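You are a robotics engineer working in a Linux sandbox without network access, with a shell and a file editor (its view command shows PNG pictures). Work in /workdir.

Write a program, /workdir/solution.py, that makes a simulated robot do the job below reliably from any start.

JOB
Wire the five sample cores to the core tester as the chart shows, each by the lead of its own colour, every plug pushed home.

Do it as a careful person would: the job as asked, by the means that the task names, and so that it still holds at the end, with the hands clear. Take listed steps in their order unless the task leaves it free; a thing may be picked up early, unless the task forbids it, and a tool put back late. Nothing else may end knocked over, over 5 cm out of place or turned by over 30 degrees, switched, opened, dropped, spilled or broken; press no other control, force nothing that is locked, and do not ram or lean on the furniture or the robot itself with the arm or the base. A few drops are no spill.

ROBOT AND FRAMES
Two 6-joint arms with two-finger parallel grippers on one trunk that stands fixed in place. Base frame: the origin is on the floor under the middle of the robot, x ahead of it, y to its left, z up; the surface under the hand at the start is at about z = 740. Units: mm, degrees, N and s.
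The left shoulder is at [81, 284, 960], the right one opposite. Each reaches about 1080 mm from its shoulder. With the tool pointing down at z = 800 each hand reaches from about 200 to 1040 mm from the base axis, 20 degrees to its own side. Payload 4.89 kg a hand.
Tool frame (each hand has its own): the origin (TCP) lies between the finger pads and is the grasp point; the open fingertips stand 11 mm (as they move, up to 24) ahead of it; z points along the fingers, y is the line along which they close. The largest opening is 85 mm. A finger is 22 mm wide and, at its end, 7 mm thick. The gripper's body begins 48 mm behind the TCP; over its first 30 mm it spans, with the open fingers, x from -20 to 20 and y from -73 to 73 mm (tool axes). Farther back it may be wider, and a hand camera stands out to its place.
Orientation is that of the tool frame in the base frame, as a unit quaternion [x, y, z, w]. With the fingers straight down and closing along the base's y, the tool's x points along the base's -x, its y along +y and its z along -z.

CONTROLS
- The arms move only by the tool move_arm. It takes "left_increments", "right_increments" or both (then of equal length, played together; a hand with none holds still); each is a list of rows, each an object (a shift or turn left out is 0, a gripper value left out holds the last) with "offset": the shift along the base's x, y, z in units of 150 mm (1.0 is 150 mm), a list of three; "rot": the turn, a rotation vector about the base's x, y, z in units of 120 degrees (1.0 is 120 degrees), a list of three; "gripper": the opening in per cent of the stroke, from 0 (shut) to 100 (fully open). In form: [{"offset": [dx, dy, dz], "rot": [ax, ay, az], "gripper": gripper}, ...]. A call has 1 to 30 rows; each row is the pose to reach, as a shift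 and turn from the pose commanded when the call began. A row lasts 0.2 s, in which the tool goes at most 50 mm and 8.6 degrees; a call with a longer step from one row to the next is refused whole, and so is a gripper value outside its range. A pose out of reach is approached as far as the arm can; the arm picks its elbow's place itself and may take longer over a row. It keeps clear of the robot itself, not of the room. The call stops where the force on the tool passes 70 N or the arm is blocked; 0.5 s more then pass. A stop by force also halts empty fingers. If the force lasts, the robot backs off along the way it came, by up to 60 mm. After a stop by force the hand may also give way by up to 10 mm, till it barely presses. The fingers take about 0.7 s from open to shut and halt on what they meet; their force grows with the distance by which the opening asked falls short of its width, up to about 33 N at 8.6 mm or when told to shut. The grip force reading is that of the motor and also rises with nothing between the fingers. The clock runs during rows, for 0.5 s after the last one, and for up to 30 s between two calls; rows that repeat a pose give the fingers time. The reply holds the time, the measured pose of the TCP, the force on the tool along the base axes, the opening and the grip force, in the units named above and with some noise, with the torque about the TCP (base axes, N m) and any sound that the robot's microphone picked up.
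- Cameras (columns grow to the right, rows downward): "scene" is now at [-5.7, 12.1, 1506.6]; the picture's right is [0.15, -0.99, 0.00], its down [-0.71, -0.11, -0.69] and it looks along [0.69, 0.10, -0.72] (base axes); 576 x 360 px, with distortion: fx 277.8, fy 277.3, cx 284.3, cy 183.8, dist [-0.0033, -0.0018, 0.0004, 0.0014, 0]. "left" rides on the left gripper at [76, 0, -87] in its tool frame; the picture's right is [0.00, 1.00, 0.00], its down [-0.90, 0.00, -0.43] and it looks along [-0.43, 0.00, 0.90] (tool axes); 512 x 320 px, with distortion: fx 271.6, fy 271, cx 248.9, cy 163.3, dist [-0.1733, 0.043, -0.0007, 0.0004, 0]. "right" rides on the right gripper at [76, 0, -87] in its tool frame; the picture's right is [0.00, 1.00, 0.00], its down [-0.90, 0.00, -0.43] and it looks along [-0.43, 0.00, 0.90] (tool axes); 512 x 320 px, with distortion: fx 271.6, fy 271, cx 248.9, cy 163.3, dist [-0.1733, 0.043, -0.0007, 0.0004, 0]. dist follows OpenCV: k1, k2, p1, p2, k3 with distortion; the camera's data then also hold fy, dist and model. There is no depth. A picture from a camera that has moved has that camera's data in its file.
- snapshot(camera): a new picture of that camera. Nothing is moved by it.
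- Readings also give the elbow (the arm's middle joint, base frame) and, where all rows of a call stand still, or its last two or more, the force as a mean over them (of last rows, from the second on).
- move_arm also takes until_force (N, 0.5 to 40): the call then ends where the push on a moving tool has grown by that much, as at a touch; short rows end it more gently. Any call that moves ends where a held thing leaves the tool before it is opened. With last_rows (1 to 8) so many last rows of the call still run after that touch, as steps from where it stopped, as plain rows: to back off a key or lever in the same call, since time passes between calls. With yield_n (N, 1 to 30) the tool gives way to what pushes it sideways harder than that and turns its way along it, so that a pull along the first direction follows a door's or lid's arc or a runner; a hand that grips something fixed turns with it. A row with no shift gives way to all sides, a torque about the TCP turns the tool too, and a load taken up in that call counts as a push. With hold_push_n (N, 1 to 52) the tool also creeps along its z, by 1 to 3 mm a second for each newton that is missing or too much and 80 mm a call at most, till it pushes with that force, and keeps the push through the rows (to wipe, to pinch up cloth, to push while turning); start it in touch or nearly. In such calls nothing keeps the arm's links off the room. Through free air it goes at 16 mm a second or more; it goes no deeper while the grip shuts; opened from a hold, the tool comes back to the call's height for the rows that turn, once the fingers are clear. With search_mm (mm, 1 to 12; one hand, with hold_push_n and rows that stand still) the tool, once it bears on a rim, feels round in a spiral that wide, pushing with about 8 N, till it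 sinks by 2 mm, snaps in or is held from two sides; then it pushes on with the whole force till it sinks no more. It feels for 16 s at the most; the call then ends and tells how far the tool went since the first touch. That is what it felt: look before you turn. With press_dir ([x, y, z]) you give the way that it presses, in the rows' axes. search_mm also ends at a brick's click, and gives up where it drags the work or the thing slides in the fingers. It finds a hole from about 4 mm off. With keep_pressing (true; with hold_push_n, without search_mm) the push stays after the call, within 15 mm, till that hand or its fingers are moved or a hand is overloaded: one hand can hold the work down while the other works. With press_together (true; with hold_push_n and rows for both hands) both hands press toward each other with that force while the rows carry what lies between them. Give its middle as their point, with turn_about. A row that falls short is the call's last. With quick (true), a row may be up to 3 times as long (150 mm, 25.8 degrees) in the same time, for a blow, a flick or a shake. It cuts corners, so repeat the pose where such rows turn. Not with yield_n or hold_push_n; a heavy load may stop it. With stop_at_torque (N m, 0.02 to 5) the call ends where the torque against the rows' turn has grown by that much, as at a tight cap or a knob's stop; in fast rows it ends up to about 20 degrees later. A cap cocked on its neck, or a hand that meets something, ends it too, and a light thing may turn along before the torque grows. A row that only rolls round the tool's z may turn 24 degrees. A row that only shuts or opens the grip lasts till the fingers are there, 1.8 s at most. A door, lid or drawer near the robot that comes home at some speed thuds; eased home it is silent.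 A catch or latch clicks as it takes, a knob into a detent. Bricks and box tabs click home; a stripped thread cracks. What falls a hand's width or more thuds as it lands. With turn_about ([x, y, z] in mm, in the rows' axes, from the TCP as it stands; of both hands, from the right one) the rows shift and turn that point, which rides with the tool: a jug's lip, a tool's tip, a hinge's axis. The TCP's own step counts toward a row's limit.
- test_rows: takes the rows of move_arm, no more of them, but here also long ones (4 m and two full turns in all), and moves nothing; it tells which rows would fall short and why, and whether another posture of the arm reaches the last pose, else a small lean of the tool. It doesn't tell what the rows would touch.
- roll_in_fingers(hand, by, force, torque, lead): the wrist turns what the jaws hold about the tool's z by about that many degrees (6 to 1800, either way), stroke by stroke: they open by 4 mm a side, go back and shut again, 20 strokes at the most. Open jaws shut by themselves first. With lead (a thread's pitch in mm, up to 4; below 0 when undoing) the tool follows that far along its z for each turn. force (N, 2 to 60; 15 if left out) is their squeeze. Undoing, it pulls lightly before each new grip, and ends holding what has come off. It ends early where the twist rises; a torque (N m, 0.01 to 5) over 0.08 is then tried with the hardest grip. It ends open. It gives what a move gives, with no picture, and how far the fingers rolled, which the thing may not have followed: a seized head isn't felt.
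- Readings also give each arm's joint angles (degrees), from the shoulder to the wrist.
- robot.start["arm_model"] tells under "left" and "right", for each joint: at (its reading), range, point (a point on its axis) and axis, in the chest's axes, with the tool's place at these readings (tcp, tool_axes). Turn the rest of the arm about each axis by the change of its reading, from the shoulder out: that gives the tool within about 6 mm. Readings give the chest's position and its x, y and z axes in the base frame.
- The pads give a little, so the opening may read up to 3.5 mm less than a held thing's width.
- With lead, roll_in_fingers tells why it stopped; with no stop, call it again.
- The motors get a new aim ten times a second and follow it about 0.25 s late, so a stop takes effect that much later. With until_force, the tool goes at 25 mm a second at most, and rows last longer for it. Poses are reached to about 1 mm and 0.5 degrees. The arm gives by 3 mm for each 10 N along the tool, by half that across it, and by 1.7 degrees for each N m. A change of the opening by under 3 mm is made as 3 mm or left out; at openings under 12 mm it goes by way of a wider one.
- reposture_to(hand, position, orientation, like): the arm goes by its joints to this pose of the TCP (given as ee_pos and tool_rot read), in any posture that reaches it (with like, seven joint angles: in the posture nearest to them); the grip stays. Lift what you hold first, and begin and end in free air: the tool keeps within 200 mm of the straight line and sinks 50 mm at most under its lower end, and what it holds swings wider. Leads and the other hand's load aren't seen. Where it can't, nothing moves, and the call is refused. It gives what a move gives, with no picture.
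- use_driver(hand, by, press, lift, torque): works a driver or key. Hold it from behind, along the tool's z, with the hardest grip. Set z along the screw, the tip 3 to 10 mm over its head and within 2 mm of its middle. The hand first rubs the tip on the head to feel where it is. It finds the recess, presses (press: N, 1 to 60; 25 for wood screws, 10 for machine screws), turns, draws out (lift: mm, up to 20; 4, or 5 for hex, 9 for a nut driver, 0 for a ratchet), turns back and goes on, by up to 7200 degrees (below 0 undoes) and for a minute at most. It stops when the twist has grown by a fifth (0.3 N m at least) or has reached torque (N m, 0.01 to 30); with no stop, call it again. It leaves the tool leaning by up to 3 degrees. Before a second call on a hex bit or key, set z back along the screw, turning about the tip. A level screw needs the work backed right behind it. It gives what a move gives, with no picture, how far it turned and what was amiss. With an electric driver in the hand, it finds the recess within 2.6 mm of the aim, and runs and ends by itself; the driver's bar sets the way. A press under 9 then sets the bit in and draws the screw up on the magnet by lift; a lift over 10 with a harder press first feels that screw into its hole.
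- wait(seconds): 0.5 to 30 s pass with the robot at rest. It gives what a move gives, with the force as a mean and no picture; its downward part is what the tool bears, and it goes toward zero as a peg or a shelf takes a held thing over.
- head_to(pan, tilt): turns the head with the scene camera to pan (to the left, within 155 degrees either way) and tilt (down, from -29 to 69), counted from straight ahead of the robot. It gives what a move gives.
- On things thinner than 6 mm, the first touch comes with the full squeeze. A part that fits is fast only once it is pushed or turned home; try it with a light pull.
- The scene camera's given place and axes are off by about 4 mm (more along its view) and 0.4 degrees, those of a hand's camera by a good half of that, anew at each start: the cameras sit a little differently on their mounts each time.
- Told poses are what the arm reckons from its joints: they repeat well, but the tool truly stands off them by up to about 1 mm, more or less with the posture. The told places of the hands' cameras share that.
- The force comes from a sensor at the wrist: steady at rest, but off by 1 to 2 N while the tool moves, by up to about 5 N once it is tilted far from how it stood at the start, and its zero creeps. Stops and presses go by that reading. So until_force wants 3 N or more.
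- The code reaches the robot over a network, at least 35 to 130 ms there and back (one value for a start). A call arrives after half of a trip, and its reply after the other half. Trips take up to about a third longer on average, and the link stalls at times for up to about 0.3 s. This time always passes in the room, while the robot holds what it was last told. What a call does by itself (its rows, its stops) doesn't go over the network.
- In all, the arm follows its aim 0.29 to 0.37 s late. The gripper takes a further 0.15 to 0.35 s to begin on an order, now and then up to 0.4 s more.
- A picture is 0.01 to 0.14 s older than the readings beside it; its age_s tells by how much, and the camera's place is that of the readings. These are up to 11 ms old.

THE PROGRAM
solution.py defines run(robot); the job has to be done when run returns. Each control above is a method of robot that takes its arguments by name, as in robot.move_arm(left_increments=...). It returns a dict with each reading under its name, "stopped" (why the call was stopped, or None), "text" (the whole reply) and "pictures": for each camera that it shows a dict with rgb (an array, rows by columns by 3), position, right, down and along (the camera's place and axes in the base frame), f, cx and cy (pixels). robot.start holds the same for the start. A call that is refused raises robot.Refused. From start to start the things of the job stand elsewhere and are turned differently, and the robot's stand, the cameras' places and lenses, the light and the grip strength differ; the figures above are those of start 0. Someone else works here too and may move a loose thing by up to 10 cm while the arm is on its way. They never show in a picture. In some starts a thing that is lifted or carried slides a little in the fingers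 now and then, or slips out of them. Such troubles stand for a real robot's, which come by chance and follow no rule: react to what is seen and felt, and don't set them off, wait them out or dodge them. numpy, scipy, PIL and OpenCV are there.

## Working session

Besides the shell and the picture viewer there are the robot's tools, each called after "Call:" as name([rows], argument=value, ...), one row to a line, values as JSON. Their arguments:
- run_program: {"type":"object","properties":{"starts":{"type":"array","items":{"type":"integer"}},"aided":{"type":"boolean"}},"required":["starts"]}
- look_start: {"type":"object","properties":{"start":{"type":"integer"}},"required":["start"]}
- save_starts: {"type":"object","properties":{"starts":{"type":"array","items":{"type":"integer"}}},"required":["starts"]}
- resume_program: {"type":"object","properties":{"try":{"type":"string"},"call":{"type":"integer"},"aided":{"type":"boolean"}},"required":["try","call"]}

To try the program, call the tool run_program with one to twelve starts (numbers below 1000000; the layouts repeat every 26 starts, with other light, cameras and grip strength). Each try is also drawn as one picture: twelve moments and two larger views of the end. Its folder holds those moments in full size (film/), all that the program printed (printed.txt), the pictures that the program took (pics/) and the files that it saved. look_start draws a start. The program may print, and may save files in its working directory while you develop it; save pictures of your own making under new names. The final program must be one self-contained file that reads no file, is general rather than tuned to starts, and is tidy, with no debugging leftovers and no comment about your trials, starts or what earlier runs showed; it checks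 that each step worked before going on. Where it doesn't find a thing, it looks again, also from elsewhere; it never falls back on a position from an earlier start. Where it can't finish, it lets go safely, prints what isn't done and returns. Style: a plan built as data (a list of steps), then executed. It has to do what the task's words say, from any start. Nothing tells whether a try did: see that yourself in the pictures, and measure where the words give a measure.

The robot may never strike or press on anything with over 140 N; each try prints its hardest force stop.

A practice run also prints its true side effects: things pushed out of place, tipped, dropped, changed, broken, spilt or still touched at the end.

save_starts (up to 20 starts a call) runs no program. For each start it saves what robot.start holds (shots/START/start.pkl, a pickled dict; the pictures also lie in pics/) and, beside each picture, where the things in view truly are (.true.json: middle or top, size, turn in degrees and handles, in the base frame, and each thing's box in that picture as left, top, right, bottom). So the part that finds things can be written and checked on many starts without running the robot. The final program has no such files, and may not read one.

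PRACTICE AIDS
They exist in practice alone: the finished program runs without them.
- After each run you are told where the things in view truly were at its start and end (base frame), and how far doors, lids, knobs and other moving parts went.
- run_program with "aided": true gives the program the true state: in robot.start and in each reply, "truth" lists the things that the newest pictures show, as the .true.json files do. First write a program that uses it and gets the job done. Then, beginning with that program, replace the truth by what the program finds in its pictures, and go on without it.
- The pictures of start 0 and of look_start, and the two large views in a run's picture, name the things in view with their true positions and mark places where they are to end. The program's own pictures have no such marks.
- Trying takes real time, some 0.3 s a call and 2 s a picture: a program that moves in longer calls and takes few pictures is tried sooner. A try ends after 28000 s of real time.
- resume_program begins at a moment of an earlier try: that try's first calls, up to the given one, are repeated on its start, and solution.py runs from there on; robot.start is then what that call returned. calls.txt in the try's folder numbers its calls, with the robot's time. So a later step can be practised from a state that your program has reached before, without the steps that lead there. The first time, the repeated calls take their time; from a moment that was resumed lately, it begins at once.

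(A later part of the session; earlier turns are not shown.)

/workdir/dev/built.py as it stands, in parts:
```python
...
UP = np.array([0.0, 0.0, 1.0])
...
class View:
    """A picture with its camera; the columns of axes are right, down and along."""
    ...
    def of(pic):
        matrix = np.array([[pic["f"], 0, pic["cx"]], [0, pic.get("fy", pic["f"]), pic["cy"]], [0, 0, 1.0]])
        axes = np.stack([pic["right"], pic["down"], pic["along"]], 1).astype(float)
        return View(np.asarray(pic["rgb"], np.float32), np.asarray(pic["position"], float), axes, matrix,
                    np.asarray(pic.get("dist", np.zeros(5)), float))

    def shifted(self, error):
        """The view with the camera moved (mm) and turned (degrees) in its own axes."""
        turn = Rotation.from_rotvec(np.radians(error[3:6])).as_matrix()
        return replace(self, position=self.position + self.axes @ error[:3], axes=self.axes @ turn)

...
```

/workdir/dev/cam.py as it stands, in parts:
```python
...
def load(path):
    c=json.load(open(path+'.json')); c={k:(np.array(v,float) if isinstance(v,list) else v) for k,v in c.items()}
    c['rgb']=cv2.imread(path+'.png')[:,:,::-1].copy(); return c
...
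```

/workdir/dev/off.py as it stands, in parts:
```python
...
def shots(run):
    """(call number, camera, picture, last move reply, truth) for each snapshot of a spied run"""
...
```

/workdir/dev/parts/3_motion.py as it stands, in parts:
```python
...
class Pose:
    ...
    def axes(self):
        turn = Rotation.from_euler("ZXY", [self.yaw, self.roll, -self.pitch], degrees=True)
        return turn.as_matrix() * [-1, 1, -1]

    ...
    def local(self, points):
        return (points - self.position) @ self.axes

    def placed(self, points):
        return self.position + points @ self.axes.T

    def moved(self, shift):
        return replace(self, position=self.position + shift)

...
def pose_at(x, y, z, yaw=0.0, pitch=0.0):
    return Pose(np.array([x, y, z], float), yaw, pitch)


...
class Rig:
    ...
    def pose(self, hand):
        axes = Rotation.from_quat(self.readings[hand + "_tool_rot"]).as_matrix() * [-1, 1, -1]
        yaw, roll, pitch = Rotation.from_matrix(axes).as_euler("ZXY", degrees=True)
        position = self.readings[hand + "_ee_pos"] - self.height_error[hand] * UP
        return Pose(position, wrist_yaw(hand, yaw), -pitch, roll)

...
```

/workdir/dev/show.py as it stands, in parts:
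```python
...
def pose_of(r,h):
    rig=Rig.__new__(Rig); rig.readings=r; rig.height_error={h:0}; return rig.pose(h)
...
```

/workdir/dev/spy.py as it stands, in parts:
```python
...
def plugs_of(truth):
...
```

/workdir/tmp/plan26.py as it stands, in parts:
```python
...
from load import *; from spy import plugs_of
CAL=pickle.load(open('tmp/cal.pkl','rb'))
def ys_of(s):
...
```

```bash
cd /workdir; cat dev/parts/5_job.py; cat dev/trial.py dev/show.py dev/ed.py dev/load.py; ls runs runs/012* 
```

```text
# ---------------------------------------------------------------- the steps

class Job:
    """What is known about the bench, and the steps that can be taken. The left hand serves the sample."""

    def __init__(self, robot):
        self.rig = Rig(robot)
        self.bench = self.survey = None
        self.held, self.taken = {}, {}
        self.drags = {colour: 0 for colour in COLOURS}
        self.survey_is_fresh = self.inspected = False

    # ---- looking

    def spot_boxes(self):
        found = {}
        for x, y in ((740, 40), (740, 200), (740, -120), (640, 40), (820, 40)):
            self.rig.travel({hand: [pose_at(x, y + 150 * SIDE[hand], 890, pitch=25)] for hand in HANDS}, opening=OPEN)
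            for hand in set(HANDS) - set(found):
                box, score = spot_box(self.rig.look(hand), POLARITY[hand])
                if score > 3.3:
                    found[hand] = box
            if len(found) == 2:
                return found
        raise Setback("the sample and the tester were not both found")

    def measure_boxes(self):
        """Find the sockets, and with them how the hands' cameras sit."""
        rig = self.rig
        pads, views = {hand: [] for hand in HANDS}, {hand: [] for hand in HANDS}
        rig.travel({hand: [pose_at(660, 40 + 250 * SIDE[hand], 900, pitch=-28)] for hand in HANDS}, opening=OPEN)
        for opening in (OPEN, 26):
            rig.set_opening(HANDS, opening)
            for hand in HANDS:
                pads[hand].append((rig.look_in_tool_frame(hand), rig.width(hand)))
        rough = self.spot_boxes()
        for back, left, z, pitch in ((135, 0, 890, 25), (45, 35, 860, 20), (45, -35, 860, 20), (60, 0, 835, 35)):
            rig.travel({hand: [Pose(box.middle - back * box.inward + left * box.leftward, box.yaw, pitch).at_height(z)]
                        for hand, box in rough.items()})
            for hand in HANDS:
                views[hand].append(rig.look(hand))
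        rig.travel({hand: [rig.pose(hand).at_height(CRUISE)] for hand in HANDS})
        fits = {hand: calibrate(pads[hand], views[hand], rough[hand], POLARITY[hand]) for hand in HANDS}
        if min(agreement for _, _, agreement in fits.values()) < 0.7:
            raise Setback("the sockets could not be measured")
        boxes = {}
        for hand, (error, box, _) in fits.items():
            rig.camera_error[hand], rig.height_error[hand] = error, box.middle[2] - TABLE - SOCKET_HEIGHT
            boxes[hand] = Box(box.middle - rig.height_error[hand] * UP, box.yaw)
            view = views[hand][0].shifted(error)
            ground = np.median(view.rgb[bench_mask(view, [box])], axis=0)
            rig.white[hand] = ground / ground.mean()
        self.bench = Bench(boxes, core_sockets(views["left"][0].shifted(fits["left"][0]), fits["left"][1]))

    def sight(self, hand):
        return Sight(self.rig.look(hand), self.bench.boxes.values())

    def survey_bench(self):
        """Find the loose leads; where a plug is missing, look again from elsewhere."""
        rig, bench, sights = self.rig, self.bench, []
        loose_ends = {colour: 2 - len(bench.seated[colour]) for colour in COLOURS}
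        for spots in (((-22, 230), (-177, 230)), ((-177, 430), (-22, 430), (-22, 110), (-177, 110))):
            for ahead, aside in spots:
                rig.travel({hand: [rig.pose(hand).at_height(950),
                                   Pose(bench.front + [ahead, aside * SIDE[hand], 0], pitch=-8).at_height(950)]
                            for hand in HANDS}, opening=GRIP_OPENING)
                sights += [self.sight(hand) for hand in HANDS]
            self.survey = Survey(sights, bench.front, loose_ends)
            if all(len(self.survey.plugs[colour]) == loose_ends[colour] for colour in COLOURS):
                break
        self.survey_is_fresh = True

    def confirm(self, planned):
        """Check that the loose plugs still lie where they did when the plan was made."""
        if not self.survey_is_fresh:
            self.survey_bench()
        for colour in set(COLOURS) - set(self.bench.wired):
            for plug in planned.plugs[colour]:
                if not any(np.linalg.norm(plug.middle - seen.middle) < 7 for seen in self.survey.plugs[colour]):
                    raise Setback(f"the {colour} lead has moved")

    # ---- taking plugs

    def hover_over(self, plugs):
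        """Bring the hands over their plugs and find these exactly."""
        rig, bench = self.rig, self.bench
        paths = {}
        for hand in HANDS:
            aside = Pose(bench.front + [-250, 520 * SIDE[hand], 0]).at_height(CRUISE + 80)
            pose = self.hover_pose(plugs[hand]) if hand in plugs else aside
            paths[hand] = [pose.at_height(max(CRUISE + 20, pose.position[2])), pose]
        self.survey_is_fresh = False
        rig.travel(paths, opening=GRIP_OPENING)
        found = {}
        for hand, plug in plugs.items():
            near = [seen for seen in self.sight(hand).plugs(plug.colour)
                    if np.linalg.norm(seen.middle - plug.middle) < 12 and seen.axis @ plug.axis > 0.95]
            if not near or bench.roll_for(near[0]) is None:
                bench.failed.append(plug)
                raise Setback(f"the {plug.colour} plug is not where it was seen")
            found[hand] = near[0]
        return found

    def hover_pose(self, plug):
        pose = drawn_back(self.bench.grasp(plug, self.bench.roll_for(plug)), HOVER)
        return next((ahead for ahead in (pose.moved(step * plug.axis) for step in (22, 14))
                     if self.bench.clearance(ahead) > 0), pose)

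    def close_on(self, hand, plug, roll, raised, tolerance):
        """Reach down over a plug and shut the fingers on it, that much higher than the bench allows."""
        rig = self.rig
        pose = self.bench.grasp(plug, roll).moved(raised * UP)
        spread = (GRIP_OPENING / 2 - PLUG_RADIUS) * np.sin(np.radians(abs(roll)))
        rig.move({hand: [pose.moved(spread * UP)]}, until_force=4)
        short = max(rig.pose(hand).position[2] - pose.position[2] - spread, 0)
        if short > tolerance:
            self.bench.failed.append(plug)
            raise Setback(f"something is in the way at the {plug.colour} plug")
        settle = short if short > 1.2 else -0.04 * abs(roll)
        rig.move({hand: [pose.moved(settle * UP)]}, opening=0, rest=3)
        if not self.has_plug(hand):
            self.bench.failed.append(plug)
            raise Setback(f"the fingers shut to {rig.width(hand):.0f} mm, not on the {plug.colour} plug alone")

    def has_plug(self, hand):
        return 11 < self.rig.width(hand) < 14.3

    def pick_up(self, plugs, firmly):
        """Take plugs off the bench. One that lies close to a box is first slid out, if it is to be held firmly."""
        rig, bench = self.rig, self.bench
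        plugs = self.hover_over(plugs)
        rolls = {hand: bench.roll_for(plug) for hand, plug in plugs.items()}
        rig.travel({hand: [drawn_back(bench.grasp(plug, rolls[hand]), HOVER - 5)] for hand, plug in plugs.items()})
        grips = {}
        for hand, plug in plugs.items():
            crowded = not firmly and abs(rolls[hand]) < 6 and Planner(bench, self.survey).is_crowded(plug)
            self.close_on(hand, plug, rolls[hand], 3.6 * crowded, 2.0 if firmly or crowded else 4.0)
            if firmly and abs(rolls[hand]) > FIRM_ROLL:
                plug = self.slide_out(hand, plug, rolls[hand])
            grips[hand] = Grip(plug.colour, rig.pose(hand).local(plug.middle), rig.pose(hand).pitch)
        self.held, self.taken = grips, plugs

    def slide_out(self, hand, plug, roll):
        """Slide a plug that is held by its upper half away from the box, and grip it anew."""
        rig, place = self.rig, self.bench.slid_out(plug, roll)
        if place is None:
            raise Setback(f"there is no room at the {plug.colour} plug")
        rig.travel({hand: [rig.pose(hand).moved(place.middle - plug.middle + UP)]}, stride=8)
        rig.set_opening([hand], GRIP_OPENING)
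        roll = np.clip(roll, -FIRM_ROLL, FIRM_ROLL)
        rig.travel({hand: [self.bench.grasp(place, roll).moved(1.5 * UP)]})
        self.close_on(hand, place, roll, 0, 2.0)
        return place

    # ---- moving plugs

    def middle_of(self, hand):
        return self.rig.pose(hand).placed(self.held[hand].middle)

    def convey(self, paths, **options):
        """Move hands with their plugs, which have to stay in the fingers."""
        self.rig.travel(paths, **options)
        self.check_held()

    def check_held(self):
        for hand, grip in self.held.items():
            if not self.has_plug(hand):
                raise Setback(f"the {grip.colour} plug slipped out of the {hand} hand")

    def lift(self, height):
        """Raise the plugs, giving the cable a little slack."""
        poses = {hand: self.rig.pose(hand) for hand in self.held}
        self.convey({hand: [drawn_back(pose, height).moved(-4 * heading(pose.yaw))] for hand, pose in poses.items()},
                    stride=15)

    def drag_to(self, place):
        """Move the one plug in hand to a place on the bench; its lead follows."""
        (hand, grip), = self.held.items()
        self.drags[grip.colour] += 1
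        self.lift(25)
        above = grip.pose(place.middle + 25 * UP, yaw_of(place.axis), self.bench.roll_for(place) or 0)
        self.convey({hand: [above]}, until_force=8)

    def put_down(self):
        for hand in self.held:
            pose = self.rig.pose(hand)
            self.rig.move({hand: [pose.moved((LYING + 0.5 - self.middle_of(hand)[2]) * UP)]}, until_force=4)
        self.let_go()

    def let_go(self):
        """Open the fingers and take the hands up and away."""
        rig = self.rig
        low = [hand for hand in HANDS if hand in self.held or rig.pose(hand).position[2] < CRUISE - 20]
        self.held = {}
        if low:
            rig.set_opening(low, GRIP_OPENING)
            backs = {hand: drawn_back(rig.pose(hand), HOVER) for hand in low}
            rig.move({hand: [pose, pose.at_height(max(CRUISE, pose.position[2]))] for hand, pose in backs.items()}, stride=25)

    def draw_clear(self):
        """Lift a lead by both plugs, stretch it along the boxes and draw it out from under the wired ones."""
        bench = self.bench
        self.lift(40)
        middles = np.array([self.middle_of(hand) for hand in HANDS])
        centre = middles.mean(0) * [1, 1, 0] + (LYING + 55) * UP
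        centre[0] = min(centre[0], bench.front[0] - 90)
        apex = min([bench.loops[colour].apex for colour in bench.wired], default=np.inf)
        stations = [centre]
        if middles[:, 0].max() > apex - 20:
            stations.append(np.array([max(min(centre[0], apex - 60), bench.front[0] - 285), *centre[1:]]))
        self.convey({hand: [grip.pose(station + [0, SIDE[hand] * (LEAD_LENGTH / 2 - 9), 0], 90 * SIDE[hand])
                            for station in stations] for hand, grip in self.held.items()},
                    **({"until_force": 7} if len(stations) > 1 else {"stride": 20}))

    def before_socket(self, hand, back, up=0.0, left=0.0, dip=0.0):
        """The pose in which the middle of the plug in a hand is so far from its socket."""
        grip, box = self.held[hand], self.bench.boxes[hand]
        middle = self.bench.sockets[grip.colour][hand] - back * box.inward + up * UP + left * box.leftward
        return grip.pose(middle, box.yaw, dip=dip)

    def carry_to_sockets(self):
        rig = self.rig
        if len(self.held) == 2:
            self.draw_clear()
            self.convey({hand: [rig.pose(hand).moved(40 * UP), self.before_socket(hand, 220, 125),
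                                self.before_socket(hand, 105, 55, dip=14)] for hand in HANDS}, stride=25)
        else:
            self.lift(40)
            self.convey({hand: [rig.pose(hand).moved(45 * UP), self.before_socket(hand, 70, 45, dip=14)]
                         for hand in self.held}, until_force=10)
        for hand in self.held:
            self.measure_grip(hand)
        self.convey({hand: [self.before_socket(hand, PIN_TIP + 9, 30), self.before_socket(hand, PIN_TIP + 9)]
                     for hand in self.held}, stride=12)

    def measure_grip(self, hand):
        self.rig.look_in_tool_frame(hand)

    # ---- plugging in

    def feel_for_socket(self, hand):
        """Enter the pin into its socket; where it meets the panel instead, try a little beside that."""
        rig, inward = self.rig, self.bench.boxes[hand].inward
        for up, left in PROBES:
            if (up, left) != PROBES[0]:
                start = self.before_socket(hand, PIN_TIP + 6, up, left)
                back = rig.pose(hand).moved((start.position - rig.pose(hand).position) @ inward * inward)
                self.convey({hand: [back, start]})
            rig.move({hand: [self.before_socket(hand, PIN_TIP - 8.5, up, left)]}, stride=1.4, until_force=12)
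            self.check_held()
            if self.depth(hand) > 5.5:
                return
        raise Setback(f"the {self.held[hand].colour} plug did not find its socket")

    def depth(self, hand):
        """How far the pin is in its socket."""
        way = self.middle_of(hand) - self.bench.sockets[self.held[hand].colour][hand]
        return way @ self.bench.boxes[hand].inward + PIN_TIP

    def push_home(self, hand):
        rig, colour = self.rig, self.held[hand].colour
        inward, snapped = self.bench.boxes[hand].inward.tolist(), rig.heard_snap()
        for force in (26, 36):
            rig.move({hand: [rig.pose(hand)]}, hold_push_n=force, press_dir=inward, rest=8)
            snapped = snapped or rig.heard_snap()
            if snapped:
                break
        rig.move({hand: [rig.pose(hand)]}, hold_push_n=3, press_dir=inward, rest=5)
        if not snapped and self.depth(hand) < PIN_TIP - HOME - 2:
            raise Setback(f"the {colour} plug did not go home")
        self.bench.seated[colour].add(hand)
        del self.held[hand]

    def inspect(self):
        rig = self.rig
        rig.travel({hand: [Pose(box.middle - 15 * box.inward, box.yaw, 4).at_height(CRUISE)]
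                    for hand, box in self.bench.boxes.items()}, opening=OPEN)
        for hand in HANDS:
            rig.look(hand)
        self.inspected = True

    def park(self):
        rig = self.rig
        poses = {hand: rig.pose(hand) for hand in HANDS}
        rig.move({hand: [pose.at_height(1000), pose_at(620, 40 + 330 * SIDE[hand], 1020)] for hand, pose in poses.items()})

    def recover(self):
        """After a setback: lay down whatever is still in hand and bring the hands up."""
        rig, bench = self.rig, self.bench
        holding = [hand for hand in self.held if self.has_plug(hand)]
        self.held = {hand: self.held[hand] for hand in holding}
        idle = [hand for hand in HANDS if hand not in holding and rig.pose(hand).position[2] < CRUISE - 20]
        if holding and idle:
            rig.set_opening(idle, GRIP_OPENING)
            rig.move({hand: [drawn_back(rig.pose(hand), 130)] for hand in idle}, stride=25)
        if holding:
            places, colour = {hand: self.taken[hand] for hand in holding}, self.held[holding[0]].colour
            if bench.seated[colour]:
                planner = Planner(bench, self.survey)
                handle = Plug(colour, self.middle_of(holding[0]), heading(rig.pose(holding[0]).yaw))
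                places = {holding[0]: planner.best_place(handle, planner.partner(handle))[1]}
            paths = {}
            for hand, place in places.items():
                pose, roll = rig.pose(hand), bench.roll_for(place) or 0
                above = self.held[hand].pose(place.middle + 25 * UP, yaw_of(place.axis), roll)
                back = pose.moved(-25 * heading(pose.yaw))
                paths[hand] = [back, back.at_height(max(back.position[2], 850)), above.at_height(850), above]
            rig.move(paths, stride=15)
            self.put_down()
        self.let_go()


# ---------------------------------------------------------------- the plan

PROBES = [(0, 0), (2.8, 0), (-2.8, 0), (0, 2.5), (0, -2.5), (5.6, 0), (-5.6, 0)]
MAX_PLANS, MAX_DRAGS = 24, 3
Step = namedtuple("Step", "action arguments", defaults=[()])


def wiring_steps(job, colour):
    plugs = sorted(job.survey.plugs[colour], key=lambda plug: -plug.middle[1])
    hands = [hand for hand in HANDS if hand not in job.bench.seated[colour]]
    return [Step(job.confirm, (job.survey,)),
            Step(job.pick_up, (dict(zip(hands, plugs)), True)),
            Step(job.carry_to_sockets),
            *[Step(action, (hand,)) for hand in hands for action in (job.feel_for_socket, job.push_home)],
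            Step(job.let_go)]


def make_plan(job):
    """The steps that can be planned from what is known now; none when there is nothing more to do."""
    if job.bench is None:
        return [Step(job.measure_boxes), Step(job.survey_bench)]
    if len(job.bench.wired) == len(COLOURS):
        return [] if job.inspected else [Step(job.inspect)]
    if not job.survey_is_fresh:
        return [Step(job.survey_bench)]
    planner = Planner(job.bench, job.survey)
    for colour in planner.order:
        drag = not planner.is_ready(colour) and job.drags[colour] < MAX_DRAGS and planner.best_drag(colour)
        if drag:
            plug, place = drag
            return [Step(job.pick_up, ({job.bench.hand_for(plug): plug}, False)), Step(job.drag_to, (place,)),
                    Step(job.put_down), Step(job.survey_bench)]
    return [step for colour in planner.order if planner.is_possible(colour) for step in wiring_steps(job, colour)]


def run(robot):
    job = Job(robot)
    for _ in range(MAX_PLANS):
        plan = make_plan(job)
        if not plan:
            break
        try:
            for step in plan:
                step.action(*step.arguments)
        except (Setback, robot.Refused) as setback:
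            print(f"{step.action.__name__}: {setback}")
            job.recover()
    job.park()
    missing = [colour for colour in COLOURS if job.bench is None or colour not in job.bench.wired]
    print(f"Not wired: {', '.join(missing)}." if missing else "All five cores are wired.")
"""Practice wrapper: runs the built program through the spy and tags each call with the step that made it."""
import sys,pickle,traceback,time; sys.path.insert(0,'/workdir/dev')
import load as L, numpy as np, shutil
from spy import Spy
def run(robot):
    spy=Spy(robot); shutil.copy('/workdir/dev/built.py','built.py'); T=open('trace.txt','w'); spy.stack=[]; spy.extra=[]
    def wrapm(cls,name):
        f=getattr(cls,name)
        def g(self,*a,**k):
            spy.stack.append(name); spy.job=self
            if len(spy.stack)==1: print('#%d t=%.0f'%(spy.n,spy.last['time_s']),name,*[{h:(p.colour,p.middle[:2].round(),round(L.yaw_of(p.axis))) for h,p in x.items()} if isinstance(x,dict) else (x.middle[:2].round() if isinstance(x,L.Plug) else '' if isinstance(x,L.Survey) else x) for x in a],file=T,flush=True)
            try: return f(self,*a,**k)
            except L.Setback as e:
                if len(spy.stack)==1: print('   SETBACK',e,file=T,flush=True)
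                raise
            finally:
                spy.stack.pop()
                if name=='measure_boxes' and self.bench: pickle.dump(dict(boxes=self.bench.boxes,sockets=self.bench.sockets,err=self.rig.camera_error,white=self.rig.white,mount=self.rig.mount,height=self.rig.height_error),open('cal.pkl','wb'))
                if name=='survey_bench' and self.survey: print('   ',{c:[(p.middle[:2].round().astype(int).tolist(),round(p.score,2)) for p in P] for c,P in self.survey.plugs.items() if P},file=T,flush=True)
        g.__name__=name; setattr(cls,name,g)
    for name,f in list(vars(L.Job).items()):
        if callable(f) and not name.startswith('_') and name not in('has_plug','middle_of','before_socket','depth','check_held','hover_pose','sight','convey'): wrapm(L.Job,name)
    try: L.run(spy)
    finally: spy.save()
"""show.py RUN [from to]: one line for each call"""
import sys,pickle; sys.path.insert(0,'/workdir/dev')
from load import *; from spy import plugs_of
def pose_of(r,h):
    rig=Rig.__new__(Rig); rig.readings=r; rig.height_error={h:0}; return rig.pose(h)
def inhand(e,h):
    r=e['reply']; p=pose_of(r,h); c,m,pitch=e['held'][h]
    T=[t for t in plugs_of(r.get('truth')) if t[0]==c and np.linalg.norm(t[1]-p.position)<60]
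    if not T: return None
    t=T[0]; d=(p.local(t[1])-m)@pose_at(0,0,0,pitch=pitch).axes.T
    return d,t[3],p
if __name__=='__main__':
    L=pickle.load(open(sys.argv[1]+'/spy.pkl','rb')); a,b=map(int,sys.argv[2:4]) if len(sys.argv)>2 else (0,9999)
    for e in L:
        if not a<=e['n']<=b: continue
        r=e['reply']
        if e['name']=='snapshot': print(e['n'],e['tag'],'snap',e['kw']['camera']); continue
        s=f"{e['n']} {e['tag'].split('/')[-1]}"
        for h in HANDS:
            if h+'_increments' in e['kw']:
                p=pose_of(r,h); s+=f" | {h[0]} {p.position} {p.angles.round().astype(int)} F{np.round(r[h+'_ft_force']).astype(int)} w{r[h+'_width']}"
                if h in e['held'] and (q:=inhand(e,h)): s+=f" ih{q[0]} t{q[1]}"
        print(s.replace('  ',' '),(r['stopped'] or '')[:80],*[l for l in r['text'].splitlines() if l.startswith('heard')])
def edit(p,*pairs):
    p='/workdir/dev/parts/'+p; s=open(p).read()
    for a,b in pairs:
        assert a in s,(p,a); s=s.replace(a,b)
    open(p,'w').write(s)
def between(p,a,b,new):
    p='/workdir/dev/parts/'+p; s=open(p).read(); i=s.index(a); j=s.index(b,i) if b else len(s)
    open(p,'w').write(s[:i]+new+s[j:])
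import glob
SRC=''.join(open(f).read() for f in sorted(glob.glob('/workdir/dev/parts/*.py')))
exec(compile(SRC,'/workdir/dev/built.py','exec'))
open('/workdir/dev/built.py','w').write(SRC)
np.set_printoptions(precision=1,suppress=True,linewidth=200)
runs:
002_start1
004_start0
005_start0
006_start0
006_start1
006_start10
006_start11
006_start2
006_start3
006_start4
006_start5
006_start6
006_start7
006_start8
006_start9
007_start0
007_start21
008_start0
008_start21
009_start21
010_start12
010_start13
011_start2
011_start21
012_start12
012_start3
012_start5
012_start7

runs/012_start12:
built.py
cal.pkl
calls.txt
film
film.png
pics
printed.txt
solution.py
spy.pkl
trace.txt

runs/012_start3:
built.py
cal.pkl
calls.txt
film
film.png
pics
printed.txt
solution.py
spy.pkl
trace.txt

runs/012_start5:
built.py
cal.pkl
calls.txt
film
film.png
pics
printed.txt
solution.py
spy.pkl
trace.txt

runs/012_start7:
built.py
cal.pkl
calls.txt
film
film.png
pics
printed.txt
solution.py
spy.pkl
trace.txt
```

```bash
cd /workdir; cat runs/012_start12/trace.txt | cut -c1-260 | head -90; cat runs/012_start12/printed.txt
```

```text
#0 t=0 measure_boxes
#23 t=18 survey_bench
    {'brown': [([773, -210], 0.95), ([714, 301], 0.93)], 'black': [([731, -244], 0.98), ([829, 263], 0.83)], 'grey': [([766, 509], 0.94), ([837, 12], 0.92)], 'blue': [([719, 388], 0.99), ([751, -131], 0.95)], 'green': [([703, -102], 0.98), ([674, 416], 0.96)]}
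#29 t=24 pick_up {'left': ('brown', array([714., 301.]), 101)} False
#34 t=37 drag_to [643. 290.]
#36 t=42 put_down
#39 t=48 survey_bench
    {'brown': [([774, -208], 0.96), ([642, 288], 0.94)], 'black': [([729, -244], 0.98), ([827, 263], 0.9)], 'grey': [([836, 11], 0.92), ([765, 508], 0.92)], 'blue': [([719, 387], 0.99), ([753, -130], 0.97)], 'green': [([703, -101], 0.99), ([674, 416], 0.97)]}
#45 t=54 confirm 
#45 t=54 pick_up {'left': ('black', array([827., 263.]), 70), 'right': ('black', array([ 729., -244.]), -97)} True
#58 t=78 carry_to_sockets
#64 t=89 feel_for_socket left
#65 t=93 push_home left
#67 t=97 feel_for_socket right
#68 t=100 push_home right
#70 t=105 let_go
#72 t=109 confirm 
    {'brown': [([786, -185], 0.96), ([654, 300], 0.9)], 'grey': [([765, 509], 0.92), ([836, 11], 0.91)], 'blue': [([719, 417], 0.98), ([717, -84], 0.96)], 'green': [([704, -98], 0.99), ([675, 416], 0.97)]}
   SETBACK the blue lead has moved
#78 t=113 recover
#78 t=113 pick_up {'left': ('blue', array([719., 417.]), 79)} False
#83 t=125 drag_to [835. 472.]
#85 t=132 put_down
#88 t=138 survey_bench
    {'brown': [([769, -193], 0.94), ([635, 303], 0.92)], 'grey': [([765, 509], 0.94), ([836, 11], 0.91)], 'blue': [([696, -25], 0.98), ([835, 471], 0.98)], 'green': [([702, -98], 0.98), ([674, 418], 0.97)]}
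#94 t=144 pick_up {'left': ('blue', array([835., 471.]), 73)} False
#99 t=156 drag_to [823. 537.]
#101 t=160 put_down
#104 t=166 survey_bench
    {'brown': [([770, -193], 0.95), ([635, 303], 0.9)], 'grey': [([765, 509], 0.94), ([836, 11], 0.91)], 'blue': [([824, 535], 0.98), ([698, 34], 0.85)], 'green': [([703, -98], 0.98), ([674, 417], 0.95)]}
#110 t=172 pick_up {'right': ('blue', array([698.,  34.]), -103)} False
#115 t=184 drag_to [751.  17.]
#117 t=188 put_down
#120 t=194 survey_bench
    {'brown': [([771, -190], 0.96), ([646, 294], 0.93)], 'grey': [([765, 509], 0.96), ([836, 11], 0.94)], 'blue': [([751, 17], 0.98), ([826, 523], 0.98)], 'green': [([703, -98], 0.98), ([674, 418], 0.97)]}
#126 t=200 pick_up {'right': ('grey', array([836.,  11.]), -62)} False
#131 t=212 drag_to [727. -35.]
#133 t=218 put_down
#136 t=224 survey_bench
    {'brown': [([772, -191], 0.95), ([647, 294], 0.92)], 'grey': [([771, 480], 0.93), ([727, -35], 0.93)], 'blue': [([751, 17], 0.98), ([826, 523], 0.98)], 'green': [([704, -98], 0.98), ([675, 418], 0.96)]}
#142 t=230 confirm 
#142 t=230 pick_up {'left': ('grey', array([771., 480.]), 87), 'right': ('grey', array([727., -35.]), -95)} True
#150 t=248 carry_to_sockets
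#156 t=265 feel_for_socket left
#157 t=268 push_home left
#159 t=273 feel_for_socket right
#160 t=276 push_home right
#162 t=281 let_go
#164 t=285 confirm 
    {'brown': [([766, -203], 0.96), ([630, 292], 0.92)], 'blue': [([815, 484], 0.98), ([691, 9], 0.96)], 'green': [([703, -98], 0.98), ([675, 417], 0.97)]}
   SETBACK the blue lead has moved
#170 t=289 recover
#170 t=289 confirm 
#170 t=289 pick_up {'left': ('brown', array([630., 292.]), 104), 'right': ('brown', array([ 766., -203.]), -80)} True
#178 t=306 carry_to_sockets
#184 t=323 feel_for_socket left
#185 t=326 push_home left
#187 t=331 feel_for_socket right
#188 t=334 push_home right
#190 t=338 let_go
#192 t=343 confirm 
    {'blue': [([689, -3], 0.99), ([815, 485], 0.97)], 'green': [([703, -98], 0.98), ([674, 417], 0.97)]}
   SETBACK the blue lead has moved
#198 t=347 recover
#198 t=347 confirm 
#198 t=347 pick_up {'left': ('blue', array([815., 485.]), 60), 'right': ('blue', array([689.,  -3.]), -79)} True
#206 t=363 carry_to_sockets
#212 t=382 feel_for_socket left
#213 t=385 push_home left
#215 t=390 feel_for_socket right
#216 t=393 push_home right
#218 t=398 let_go
#220 t=402 confirm 
    {'green': [([807, -38], 0.96), ([632, 297], 0.95)]}
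   SETBACK the green lead has moved
#226 t=406 recover
#226 t=406 pick_up {'left': ('green', array([632., 297.]), 95)} False
#231 t=418 drag_to [619. 420.]
#233 t=425 put_down
#236 t=431 survey_bench
    {'green': [([621, 420], 0.98), ([794, -38], 0.97)]}
#242 t=438 confirm 
#242 t=438 pick_up {'left': ('green', array([621., 420.]), 113), 'right': ('green', array([794., -38.]), -114)} True
#250 t=454 carry_to_sockets
#256 t=472 feel_for_socket left
#257 t=476 push_home left
#259 t=480 feel_for_socket right
#260 t=484 push_home right
   SETBACK the green plug did not go home
#263 t=491 recover
confirm: the blue lead has moved
confirm: the blue lead has moved
confirm: the blue lead has moved
confirm: the green lead has moved
push_home: the green plug did not go home
feel_for_socket: the green plug did not find its socket
feel_for_socket: the green plug did not find its socket
feel_for_socket: the green plug did not find its socket
feel_for_socket: the green plug did not find its socket
feel_for_socket: the green plug did not find its socket
feel_for_socket: the green plug did not find its socket
Not wired: green.
```

View /workdir/runs/012_start12/film.png

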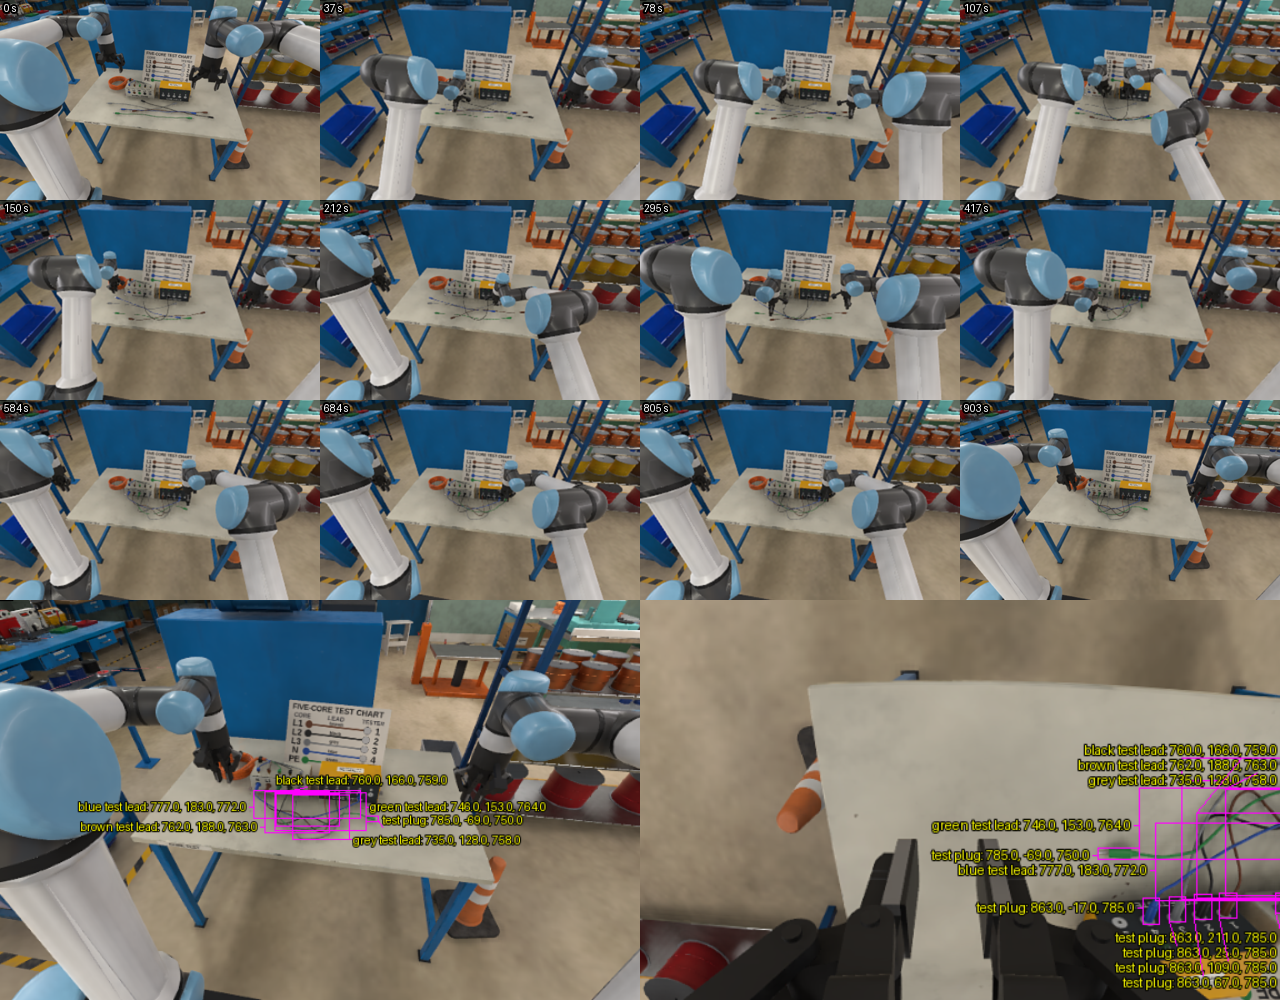

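```bash
cd /workdir; python dev/show.py runs/012_start12 242 310 | cut -c1-260; sed -n 90,130p runs/012_start12/trace.txt | cut -c1-200
```

```text
242 survey_bench snap right
243 hover_over | l [618.3 425.3 823.8] [113  6  0] F[ 0 1 -1] w22.4 | r [772. -39.8 825. ] [-114  2  14] F[1 1 0] w22.4 
244 pick_up/hover_over snap left
245 pick_up/hover_over snap right
246 pick_up | l [627.8 405.2 818.7] [113  6  0] F[0 0 0] w22.4 | r [800.5 -23.4 819.6] [-124  6  4] F[0 0 0] w22.4 
247 close_on | l [625.4 410.5 764.6] [113  6  0] F[0 0 1] w22.4 
248 close_on | l [625.3 410.3 764.8] [113  6  0] F[-1 0 4] w12.8 
249 close_on | r [801.2 -31.1 766.1] [-124  6  4] F[0 0 2] w22.4 
250 close_on | r [800.8 -30.9 765.9] [-124  6  4] F[-1 0 4] w12.8 
251 lift | l [628.2 403.2 803.4] [112  6  0] F[ 0 0 -1] w12.8 ih[-1.6 -0.4 1.5] t90 | r [803. -22.3 803.4] [-124  6  4] F[ 0 1 -2] w12.8 ih[-3.4 0.3 7.3] t64 
252 draw_clear | l [590.7 428.5 819.9] [90 6 0] F[1 0 0] w12.8 ih[-1.4 -0.4 1. ] t90 | r [590.2 -47.9 822.4] [-90  6  0] F[1 0 0] w12.8 ih[-3.5 -0.3 7.3] t64 
253 carry_to_sockets | l [762.6 294.8 859.9] [ 0 -8 0] F[0 1 0] w12.8 ih[-1.8 0.3 1.6] t76 | r [764.6 -58.4 861. ] [ 0 -8 0] F[1 0 1] w12.8 ih[-3.6 0.3 7. ] t49 
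254 carry_to_sockets/measure_grip snap left
255 carry_to_sockets/measure_grip snap right
256 carry_to_sockets | l [829.9 295.2 803.9] [0 6 0] F[0 0 0] w12.8 ih[-0.7 -0.3 1.1] t90 | r [830.1 -59.6 804.5] [0 6 0] F[0 0 1] w12.8 ih[-3.7 -0.4 7.3] t63 
257 feel_for_socket | l [846.3 295. 803.2] [0 6 0] F[-3 1 0] w12.8 ih[-1.2 0.1 1.7] t90 
258 push_home | l [853.6 295. 803.3] [0 5 0] F[-24  4  4] w12.8 ih[-1.2 0.1 1.7] t90  heard: snap
259 push_home | l [853.2 295.1 802.9] [0 6 0] F[-5 2 1] w12.8 ih[-1.1 0.  2. ] t91 
260 feel_for_socket | r [845. -58.8 804.2] [0 5 0] F[-9 -1 1] w12.8 ih[-3.4 -0.2 7.6] t63 
261 push_home | r [845.6 -58.6 804.7] [0 4 0] F[-25 -2  4] w12.8 ih[-3.8 -0.4 7.2] t62 
262 push_home | r [846.4 -58. 805.3] [ 0 4 -1] F[-35 -4  8] w12.8 ih[-3.5 0.1 6.7] t60 
263 push_home | r [845.3 -58.7 804. ] [0 6 0] F[-3 2 0] w12.8 ih[-3.8 -0.4 7.8] t62 
264 recover | l [853.1 295.1 803. ] [0 6 0] F[0 0 0] w22.4 
265 recover | l [840.7 294.7 932.4] [0 6 0] F[0 0 0] w22.4 
266 recover | r [790.9 -51.1 791.4] [-104  6  0] F[1 0 1] w12.8 ih[-3.4 -0.3 7.3] t62 
267 put_down | r [790.8 -50.9 766.5] [-104  6  0] F[1 0 2] w12.8 ih[-3.3 -0.1 7.2] t62 
268 let_go | r [790.8 -50.9 766.5] [-104  6  0] F[1 0 1] w22.4 
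269 let_go | r [791.9 -44.5 897.9] [-104  6  0] F[1 0 0] w22.4 
270 survey_bench | l [852.6 390.6 948.5] [ 0 -8 0] F[0 0 0] w22.4 | r [837.2 -75.5 949.1] [ 0 -8 0] F[0 0 1] w22.4 
271 survey_bench snap left
272 survey_bench snap right
273 survey_bench | l [697.3 389.9 948.2] [ 0 -8 0] F[0 1 0] w22.4 | r [697.1 -69.4 948.7] [ 0 -8 0] F[1 0 1] w22.4 
274 survey_bench snap left
275 survey_bench snap right
276 hover_over | l [625.1 679.4 978.6] [0 0 0] F[0 0 0] w22.4 | r [783.2 -76. 823.7] [-70  6  0] F[1 1 1] w21.9 
277 pick_up/hover_over snap right
278 pick_up | r [776.6 -55.9 819.5] [-71  6  0] F[0 0 0] w22.4 
279 close_on | r [778. -61.3 765.2] [-70  6  0] F[0 0 1] w22.4 stopped in row 2 (right hand): the force on the tool changed by as much as was a
280 close_on | r [779.2 -61.3 765.4] [-70  6  0] F[0 0 3] w12.8 
281 lift | r [776.4 -53.5 803.3] [-71  6  0] F[1 0 0] w12.8 ih[-2.3 0.8 4.9] t71 
282 carry_to_sockets | r [799.6 -57.4 851.9] [ 0 -8 0] F[0 0 0] w12.8 ih[-1.8 1.  4.9] t57 
283 carry_to_sockets/measure_grip snap right
284 carry_to_sockets | r [830.5 -58.7 803.5] [0 6 0] F[0 1 0] w12.8 ih[-1.7 0.5 4.7] t71 
285 feel_for_socket | r [842.1 -58.4 803.2] [0 6 0] F[-2 0 0] w12.8 ih[-2.3 0.2 5. ] t71 stopped in row 13 (right hand): the force on the tool changed by as much as was 
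286 feel_for_socket | r [834.1 -58.6 807.1] [0 6 0] F[ 0 0 -1] w12.8 ih[-1.4 1.3 4.1] t71 
287 feel_for_socket | r [844.1 -58.7 808.7] [0 6 0] F[-1 0 2] w12.8 ih[-1.3 0.4 4.5] t71 stopped in row 10 (right hand): the force on the tool changed by as much as was 
288 feel_for_socket | r [833.4 -57.2 799.3] [0 6 0] F[1 0 0] w12.8 ih[-1.6 0.9 4.9] t71 
289 feel_for_socket | r [842. -58.2 800.4] [0 6 0] F[-2 0 0] w12.8 ih[-2.1 0.9 4.9] t71 stopped in row 11 (right hand): the force on the tool changed by as much as was 
290 feel_for_socket | r [833.7 -56. 803.6] [0 7 0] F[ 0 0 -1] w12.8 ih[-2.1 0.8 4.5] t72 
291 feel_for_socket | r [842.1 -55.5 803.6] [0 6 0] F[-2 0 0] w12.8 ih[-2.2 0.4 4.6] t71 stopped in row 11 (right hand): the force on the tool changed by as much as was 
292 feel_for_socket | r [834.3 -61.1 804.8] [0 6 0] F[0 0 0] w12.8 ih[-1.5 0.8 4.4] t71 
293 feel_for_socket | r [841.8 -60.6 803.3] [0 6 0] F[-2 0 0] w12.8 ih[-2.  1.3 4.9] t71 stopped in row 10 (right hand): the force on the tool changed by as much as was 
294 feel_for_socket | r [834.4 -58.6 810.2] [0 6 0] F[0 0 0] w12.8 ih[-1.7 0.4 4.9] t72 
295 feel_for_socket | r [844. -58.8 809.1] [0 6 0] F[-2 0 0] w12.8 ih[-2.1 0.6 4.1] t71 stopped in row 10 (right hand): the force on the tool changed by as much as was 
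296 feel_for_socket | r [834.1 -57.5 799.3] [0 6 0] F[1 0 0] w12.8 ih[-1.3 1.1 4.9] t71 
297 feel_for_socket | r [842.1 -57.9 797.8] [-1 6 0] F[-2 0 0] w12.8 ih[-2.3 0.8 4.4] t71 stopped in row 10 (right hand): the force on the tool changed by as much as was 
298 recover | r [790.2 -51.4 791.3] [-103  6  0] F[1 0 1] w12.8 ih[-1.4 0.6 3.9] t72 
299 put_down | r [790.4 -51.7 765.7] [-103  6  0] F[0 0 1] w12.8 ih[-1.7 0.3 4.5] t72 
300 let_go | r [790.4 -51.7 765.7] [-103  6  0] F[0 0 1] w22.4 
301 let_go | r [792. -45.1 898.7] [-103  6  0] F[0 0 0] w22.4 
302 survey_bench | l [853. 390.5 948.3] [ 0 -8 0] F[ 0 0 -1] w22.4 | r [836.2 -74.8 948.1] [ 0 -8 0] F[0 0 0] w22.4 
303 survey_bench snap left
304 survey_bench snap right
305 survey_bench | l [697.6 388.9 948.1] [ 0 -8 0] F[ 0 0 -1] w22.4 | r [698.3 -70.4 949.1] [ 0 -8 0] F[1 0 0] w22.4 
306 survey_bench snap left
307 survey_bench snap right
308 hover_over | l [625.1 679.8 978.4] [0 0 0] F[0 0 0] w22.4 | r [784.6 -73.9 823.8] [-90  6  0] F[1 0 0] w22.4 
309 pick_up/hover_over snap right
310 pick_up | r [785.5 -52.9 819.2] [-89  6  0] F[1 0 0] w22.4 
#263 t=491 recover
#269 t=507 survey_bench
    {'green': [([781, -71], 0.98)]}
#275 t=513 confirm 
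#275 t=513 pick_up {'right': ('green', array([781., -71.]), -71)} True
#280 t=524 carry_to_sockets
#284 t=532 feel_for_socket right
   SETBACK the green plug did not find its socket
#297 t=559 recover
#301 t=571 survey_bench
    {'green': [([785, -69], 0.98)]}
#307 t=579 confirm 
#307 t=579 pick_up {'right': ('green', array([785., -69.]), -90)} True
#312 t=590 carry_to_sockets
#316 t=599 feel_for_socket right
   SETBACK the green plug did not find its socket
#329 t=627 recover
#333 t=638 survey_bench
    {'green': [([785, -70], 0.97)]}
#339 t=644 confirm 
#339 t=644 pick_up {'right': ('green', array([785., -70.]), -85)} True
#344 t=656 carry_to_sockets
#348 t=664 feel_for_socket right
   SETBACK the green plug did not find its socket
#361 t=692 recover
#365 t=704 survey_bench
    {'green': [([784, -72], 0.97)]}
#371 t=710 confirm 
#371 t=710 pick_up {'right': ('green', array([784., -72.]), -86)} True
#376 t=721 carry_to_sockets
#380 t=729 feel_for_socket right
   SETBACK the green plug did not find its socket
#393 t=757 recover
#397 t=769 survey_bench
    {'green': [([784, -67], 0.97)]}
#403 t=775 confirm 
#403 t=775 pick_up {'right': ('green', array([784., -67.]), -89)} True
#408 t=785 carry_to_sockets
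#412 t=794 feel_for_socket right
   SETBACK the green plug did not find its socket
#425 t=822 recover
```

```bash
cd /workdir; cat tmp/ih.py dev/spy.py dev/off.py tmp/crop.py; ls runs/012_start12/pics | sed -n 1,12p; python - <<'E'
import pickle
L=pickle.load(open('runs/012_start12/spy.pkl','rb'))
e=[x for x in L if x['n']==255][0]; print(e.keys(), e['reply'].keys()); print([t for t in e['reply'].get('truth',[])][:3])
E
```

```text
import sys; sys.path.insert(0,'dev')
from exp1 import *; from off import *; from spy import plugs_of
def outline():
    rows=[]
    def arc(place,radius,sign,laterals,weight):
        for t in laterals:
            for side in(-1,1):
                c=np.sqrt(radius**2-t*t); n=np.array([sign*c,side*t])/radius
                rows.append([(place+k*1.0*n[0],side*t+k*.6*n[1],sign*c,weight) for k in(-1,1)])
    def sides(pts,weight):
        for s,r in pts:
            for side in(-1,1): rows.append([(s,side*(r+k*.6),0,weight) for k in(-1,1)])
    arc(BODY_FRONT,6.5,1,[1,2.4,3,3.6,4.2,4.8],1)
    arc(BODY_REAR,6.5,-1,[4.8,5.2,5.6],1)
    arc(BODY_REAR,6.5,1,[1,2.5,4],.6)
    arc(BOOT_END,2.8,-1,[2.3],1)
    sides([(s,np.interp(s,[-27,-17],[2.8,4.7])+.1) for s in(-23,-25,-27)]+[(-30.5,2)],.6)
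    arc(PIN_TIP-1.5,1.9,1,[.3,1.2],1)
    return np.array(rows)
O=outline()
def fit(view,m0,p0):
    img=np.log(cv2.GaussianBlur(view.rgb,(0,0),.6)+12)
    st=grid(span(9,.3),[0],span(21,1)); p=np.radians(p0+st[:,2])
    ax=np.stack([-np.cos(p),0*p,np.sin(p)],1); up=np.stack([-np.sin(p),0*p,-np.cos(p)],1); a0=np.array([-np.cos(np.radians(p0)),0,np.sin(np.radians(p0))])
    mid=m0-8*a0+(8+st[:,:1])*ax+st[:,1:2]*up
    v=sample(img,pattern_pixels(view,mid,ax,O.reshape(-1,4))).reshape(len(st),-1,2,3)
    e=np.minimum(np.abs(v[:,:,1]-v[:,:,0]).max(-1),.45)@O[:,0,3]/O[:,0,3].sum()/.45
    sc=e-0.004*(st[:,0]/3)**2-.004*(st[:,2]/5)**2
    i=sc.argmax(); return st[i],e[i],mid[i],ax[i]
ERR={'left':np.array([-3,2,.7,.1,-.1,-.1]),'right':np.array([.3,-2.5,-.4,0,-.2,-.1])}
tiles=[]
for run in('runs/008_start21','runs/009_start21'):
  for s in shots(run):
    h=s['cam']
    if h=='scene' or s['reply'] is None or not 12<s['reply'][h+'_width']<14: continue
    rig=Rig.__new__(Rig); rig.readings=s['reply']; pose=rig.pose(h)
    if pose.position[0]>835 and run.startswith('runs/008'): continue
    v=View.of(pic(s['path'])).shifted(ERR[h]); v=replace(v,position=(v.position-pose.position)@pose.axes,axes=pose.axes.T@v.axes)
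    t=min(plugs_of(s['truth']),key=lambda t:np.linalg.norm(t[1]-pose.position))
    st,e,mid,ax=fit(v,grip_middle(),12); print(s['path'][-9:],t[0],st,'%.2f'%e,mid,'truth',(t[1]-pose.position)@pose.axes,t[3])
    im=cv2.resize((255*(v.rgb[160:270,222:282,::-1]/255)**.7).astype(np.uint8),None,fx=4,fy=4,interpolation=cv2.INTER_CUBIC)
    for q in pattern_pixels(v,mid[None],ax[None],O.mean(1))[0]: cv2.circle(im,(int((q[0]-222+.5)*4),int((q[1]-160+.5)*4)),1,(0,255,255),-1)
    tiles.append(im)
while len(tiles)%6: tiles.append(tiles[0]*0)
cv2.imwrite('tmp/a.png',np.vstack([np.hstack(tiles[i:i+6]) for i in range(0,len(tiles),6)]))
"""Practice only: records every call with the truth."""
import pickle, time, numpy as np
class Spy:
    def __init__(s,robot):
        s._r=robot; s.log=[]; s.start=robot.start; s.Refused=robot.Refused; s.n=0; s.truth=robot.start.get('truth'); s.last=robot.start
    def __getattr__(s,name):
        f=getattr(s._r,name)
        def call(**kw):
            r=f(**kw); s.n+=1
            e={k:v for k,v in r.items() if k!='pictures'}
            if 'truth' in r: s.truth=r['truth']
            if name!='snapshot': s.last=r
            job=s.__dict__.get('job'); s.log.append(dict(n=s.n,name=name,kw=kw,reply=e,notes=[],tag='/'.join(s.__dict__.get('stack',[])),held={h:(g.colour,g.middle,g.pitch) for h,g in job.held.items()} if job else {}))
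            return r
        return call
    def note(s,*a,**k):
        s.log[-1]['notes'].append((a,k))
    def plugs(s):
        return plugs_of(s.truth)
    def save(s): pickle.dump(s.log,open('spy.pkl','wb'))
def plugs_of(truth):
    out=[]
    if not truth: return out
    if isinstance(truth,dict): truth=truth['things']
    lead=None
    for x in truth:
        if x['name'].endswith('test lead'): lead=x
        elif x['name']=='test plug' and lead:
            P=np.array(x['centre'],float); e=np.array(min(lead['corners'],key=lambda q:np.linalg.norm(q-P)),float)
            out.append((lead['name'].split()[0],P,float(np.degrees(np.arctan2(*(P-e)[1::-1]))),x['tilt']))
    return out
"""Offline helpers."""
import json,pickle,glob,cv2,numpy as np
def pic(path):
    c=json.load(open(path+'.json')); c['rgb']=cv2.imread(path+'.png')[:,:,::-1].copy(); return c
def shots(run):
    """(call number, camera, picture, last move reply, truth) for each snapshot of a spied run"""
    L=pickle.load(open(f'{run}/spy.pkl','rb')); files=[f[:-4] for f in sorted(glob.glob(f'{run}/pics/*.png'),key=lambda f:int(f.split('/')[-1].split('_')[0])) if '/000_' not in f]
    snaps=[e for e in L if e['name']=='snapshot']; files=files[len(files)-len(snaps):] if len(files)>len(snaps) else files
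    out=[];last=None;i=0
    for e in L:
        if e['name']=='snapshot':
            out.append(dict(n=e['n'],cam=e['kw']['camera'],path=files[i],reply=last,truth=e['reply'].get('truth'),notes=e['notes'],tag=e.get('tag'))); i+=1
        else: last=e['reply']
    return out
import sys,cv2,numpy as np
# crop.py out cols scale x0 y0 x1 y1 files...
out,cols,sc=sys.argv[1],int(sys.argv[2]),float(sys.argv[3]); x0,y0,x1,y1=map(int,sys.argv[4:8]); ims=[]
for f in sys.argv[8:]:
    im=cv2.resize(cv2.imread(f)[y0:y1,x0:x1],None,fx=sc,fy=sc,interpolation=cv2.INTER_CUBIC); im=(255*(im/255.)**0.7).astype(np.uint8); cv2.putText(im,f.split('/')[-1][:-4],(5,18),0,.6,(0,255,255),2); ims.append(im)
while len(ims)%cols: ims.append(ims[0]*0)
cv2.imwrite(out,np.vstack([np.hstack(ims[i:i+cols]) for i in range(0,len(ims),cols)]))
000_left.json
000_left.png
000_right.json
000_right.png
000_scene.json
000_scene.png
003_left.json
003_left.png
004_right.json
004_right.png
007_left.json
007_left.png
dict_keys(['n', 'name', 'kw', 'reply', 'notes', 'tag', 'held']) dict_keys(['stopped', 'text', 'taken', 'truth'])
[{'name': 'grey test lead', 'centre': [734.0, 128.0, 759.0], 'corners': [[663.0, 182.0, 747.0], [685.0, 79.0, 746.0], [839.0, 25.0, 785.0], [839.0, 211.0, 785.0]], 'top_z': 785.0}, {'name': 'test plug', 'centre': [863.0, 211.0, 785.0], 'size': [13.0, 13.0, 52.0], 'yaw': 90.0, 'tilt': 90, 'foot_top_z': [776.0, 794.0]}, {'name': 'test plug', 'centre': [863.0, 25.0, 785.0], 'size': [13.0, 13.0, 52.0], 'yaw': 90.0, 'tilt': 90, 'foot_top_z': [776.0, 794.0]}]
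```

```bash
cd /workdir; cat > tmp/stage.py <<'E'
import sys,pickle,glob; sys.path.insert(0,'dev')
from load import *; from off import *; from spy import plugs_of; from show import pose_of
def staged(runs,tag='measure_grip'):
    out=[]
    for run in runs:
        cal=pickle.load(open(run+'/cal.pkl','rb')); L={e['n']:e for e in pickle.load(open(run+'/spy.pkl','rb'))}
        for s in shots(run):
            if not s['tag'].endswith(tag): continue
            h=s['cam']; pose=pose_of(s['reply'],h).moved(-cal['height'][h]*UP)
            v=View.of(pic(s['path'])); v=replace(v,rgb=v.rgb/cal['white'][h],position=pose.placed(cal['mount'][h])).shifted(cal['err'][h])
            vt=replace(v,position=pose.local(v.position),axes=pose.axes.T@v.axes)
            if h not in L[s['n']]['held']: continue
            c,m,pitch=L[s['n']]['held'][h]
            T=[t for t in plugs_of(s['truth']) if t[0]==c and np.linalg.norm(t[1]-pose.position)<60]
            out.append(dict(run=run,n=s['n'],hand=h,view=vt,world=v,pose=pose,colour=c,middle=m,pitch=pitch,truth=T[0] if T else None,path=s['path'],cal=cal))
    return out
if __name__=='__main__':
    S=staged(sorted(glob.glob('runs/01[0-2]_*')))
    tiles=[]
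    for s in S:
        t=s['truth']
        d=(s['pose'].local(t[1])-s['middle'])@pose_at(0,0,0,pitch=s['pitch']).axes.T if t else None
        print(s['run'][5:],s['n'],s['hand'][0],s['colour'],d,t and round(t[3]-90-(s['pose'].pitch-s['pitch'])))
E
sed -i 's/^import sys,pickle; sys.path/import sys,pickle; sys.path/' dev/show.py; python - <<'E'
import sys; sys.path.insert(0,'/workdir/dev')
import load, __main__
__main__.Box=load.Box
exec(open('/workdir/tmp/stage.py').read())
E
```

```text
Traceback (most recent call last):
  File "<stdin>", line 4, in <module>
  File "<string>", line 18, in <module>
  File "<string>", line 6, in staged
FileNotFoundError: [Errno 2] No such file or directory: 'runs/010_start12/cal.pkl'
```

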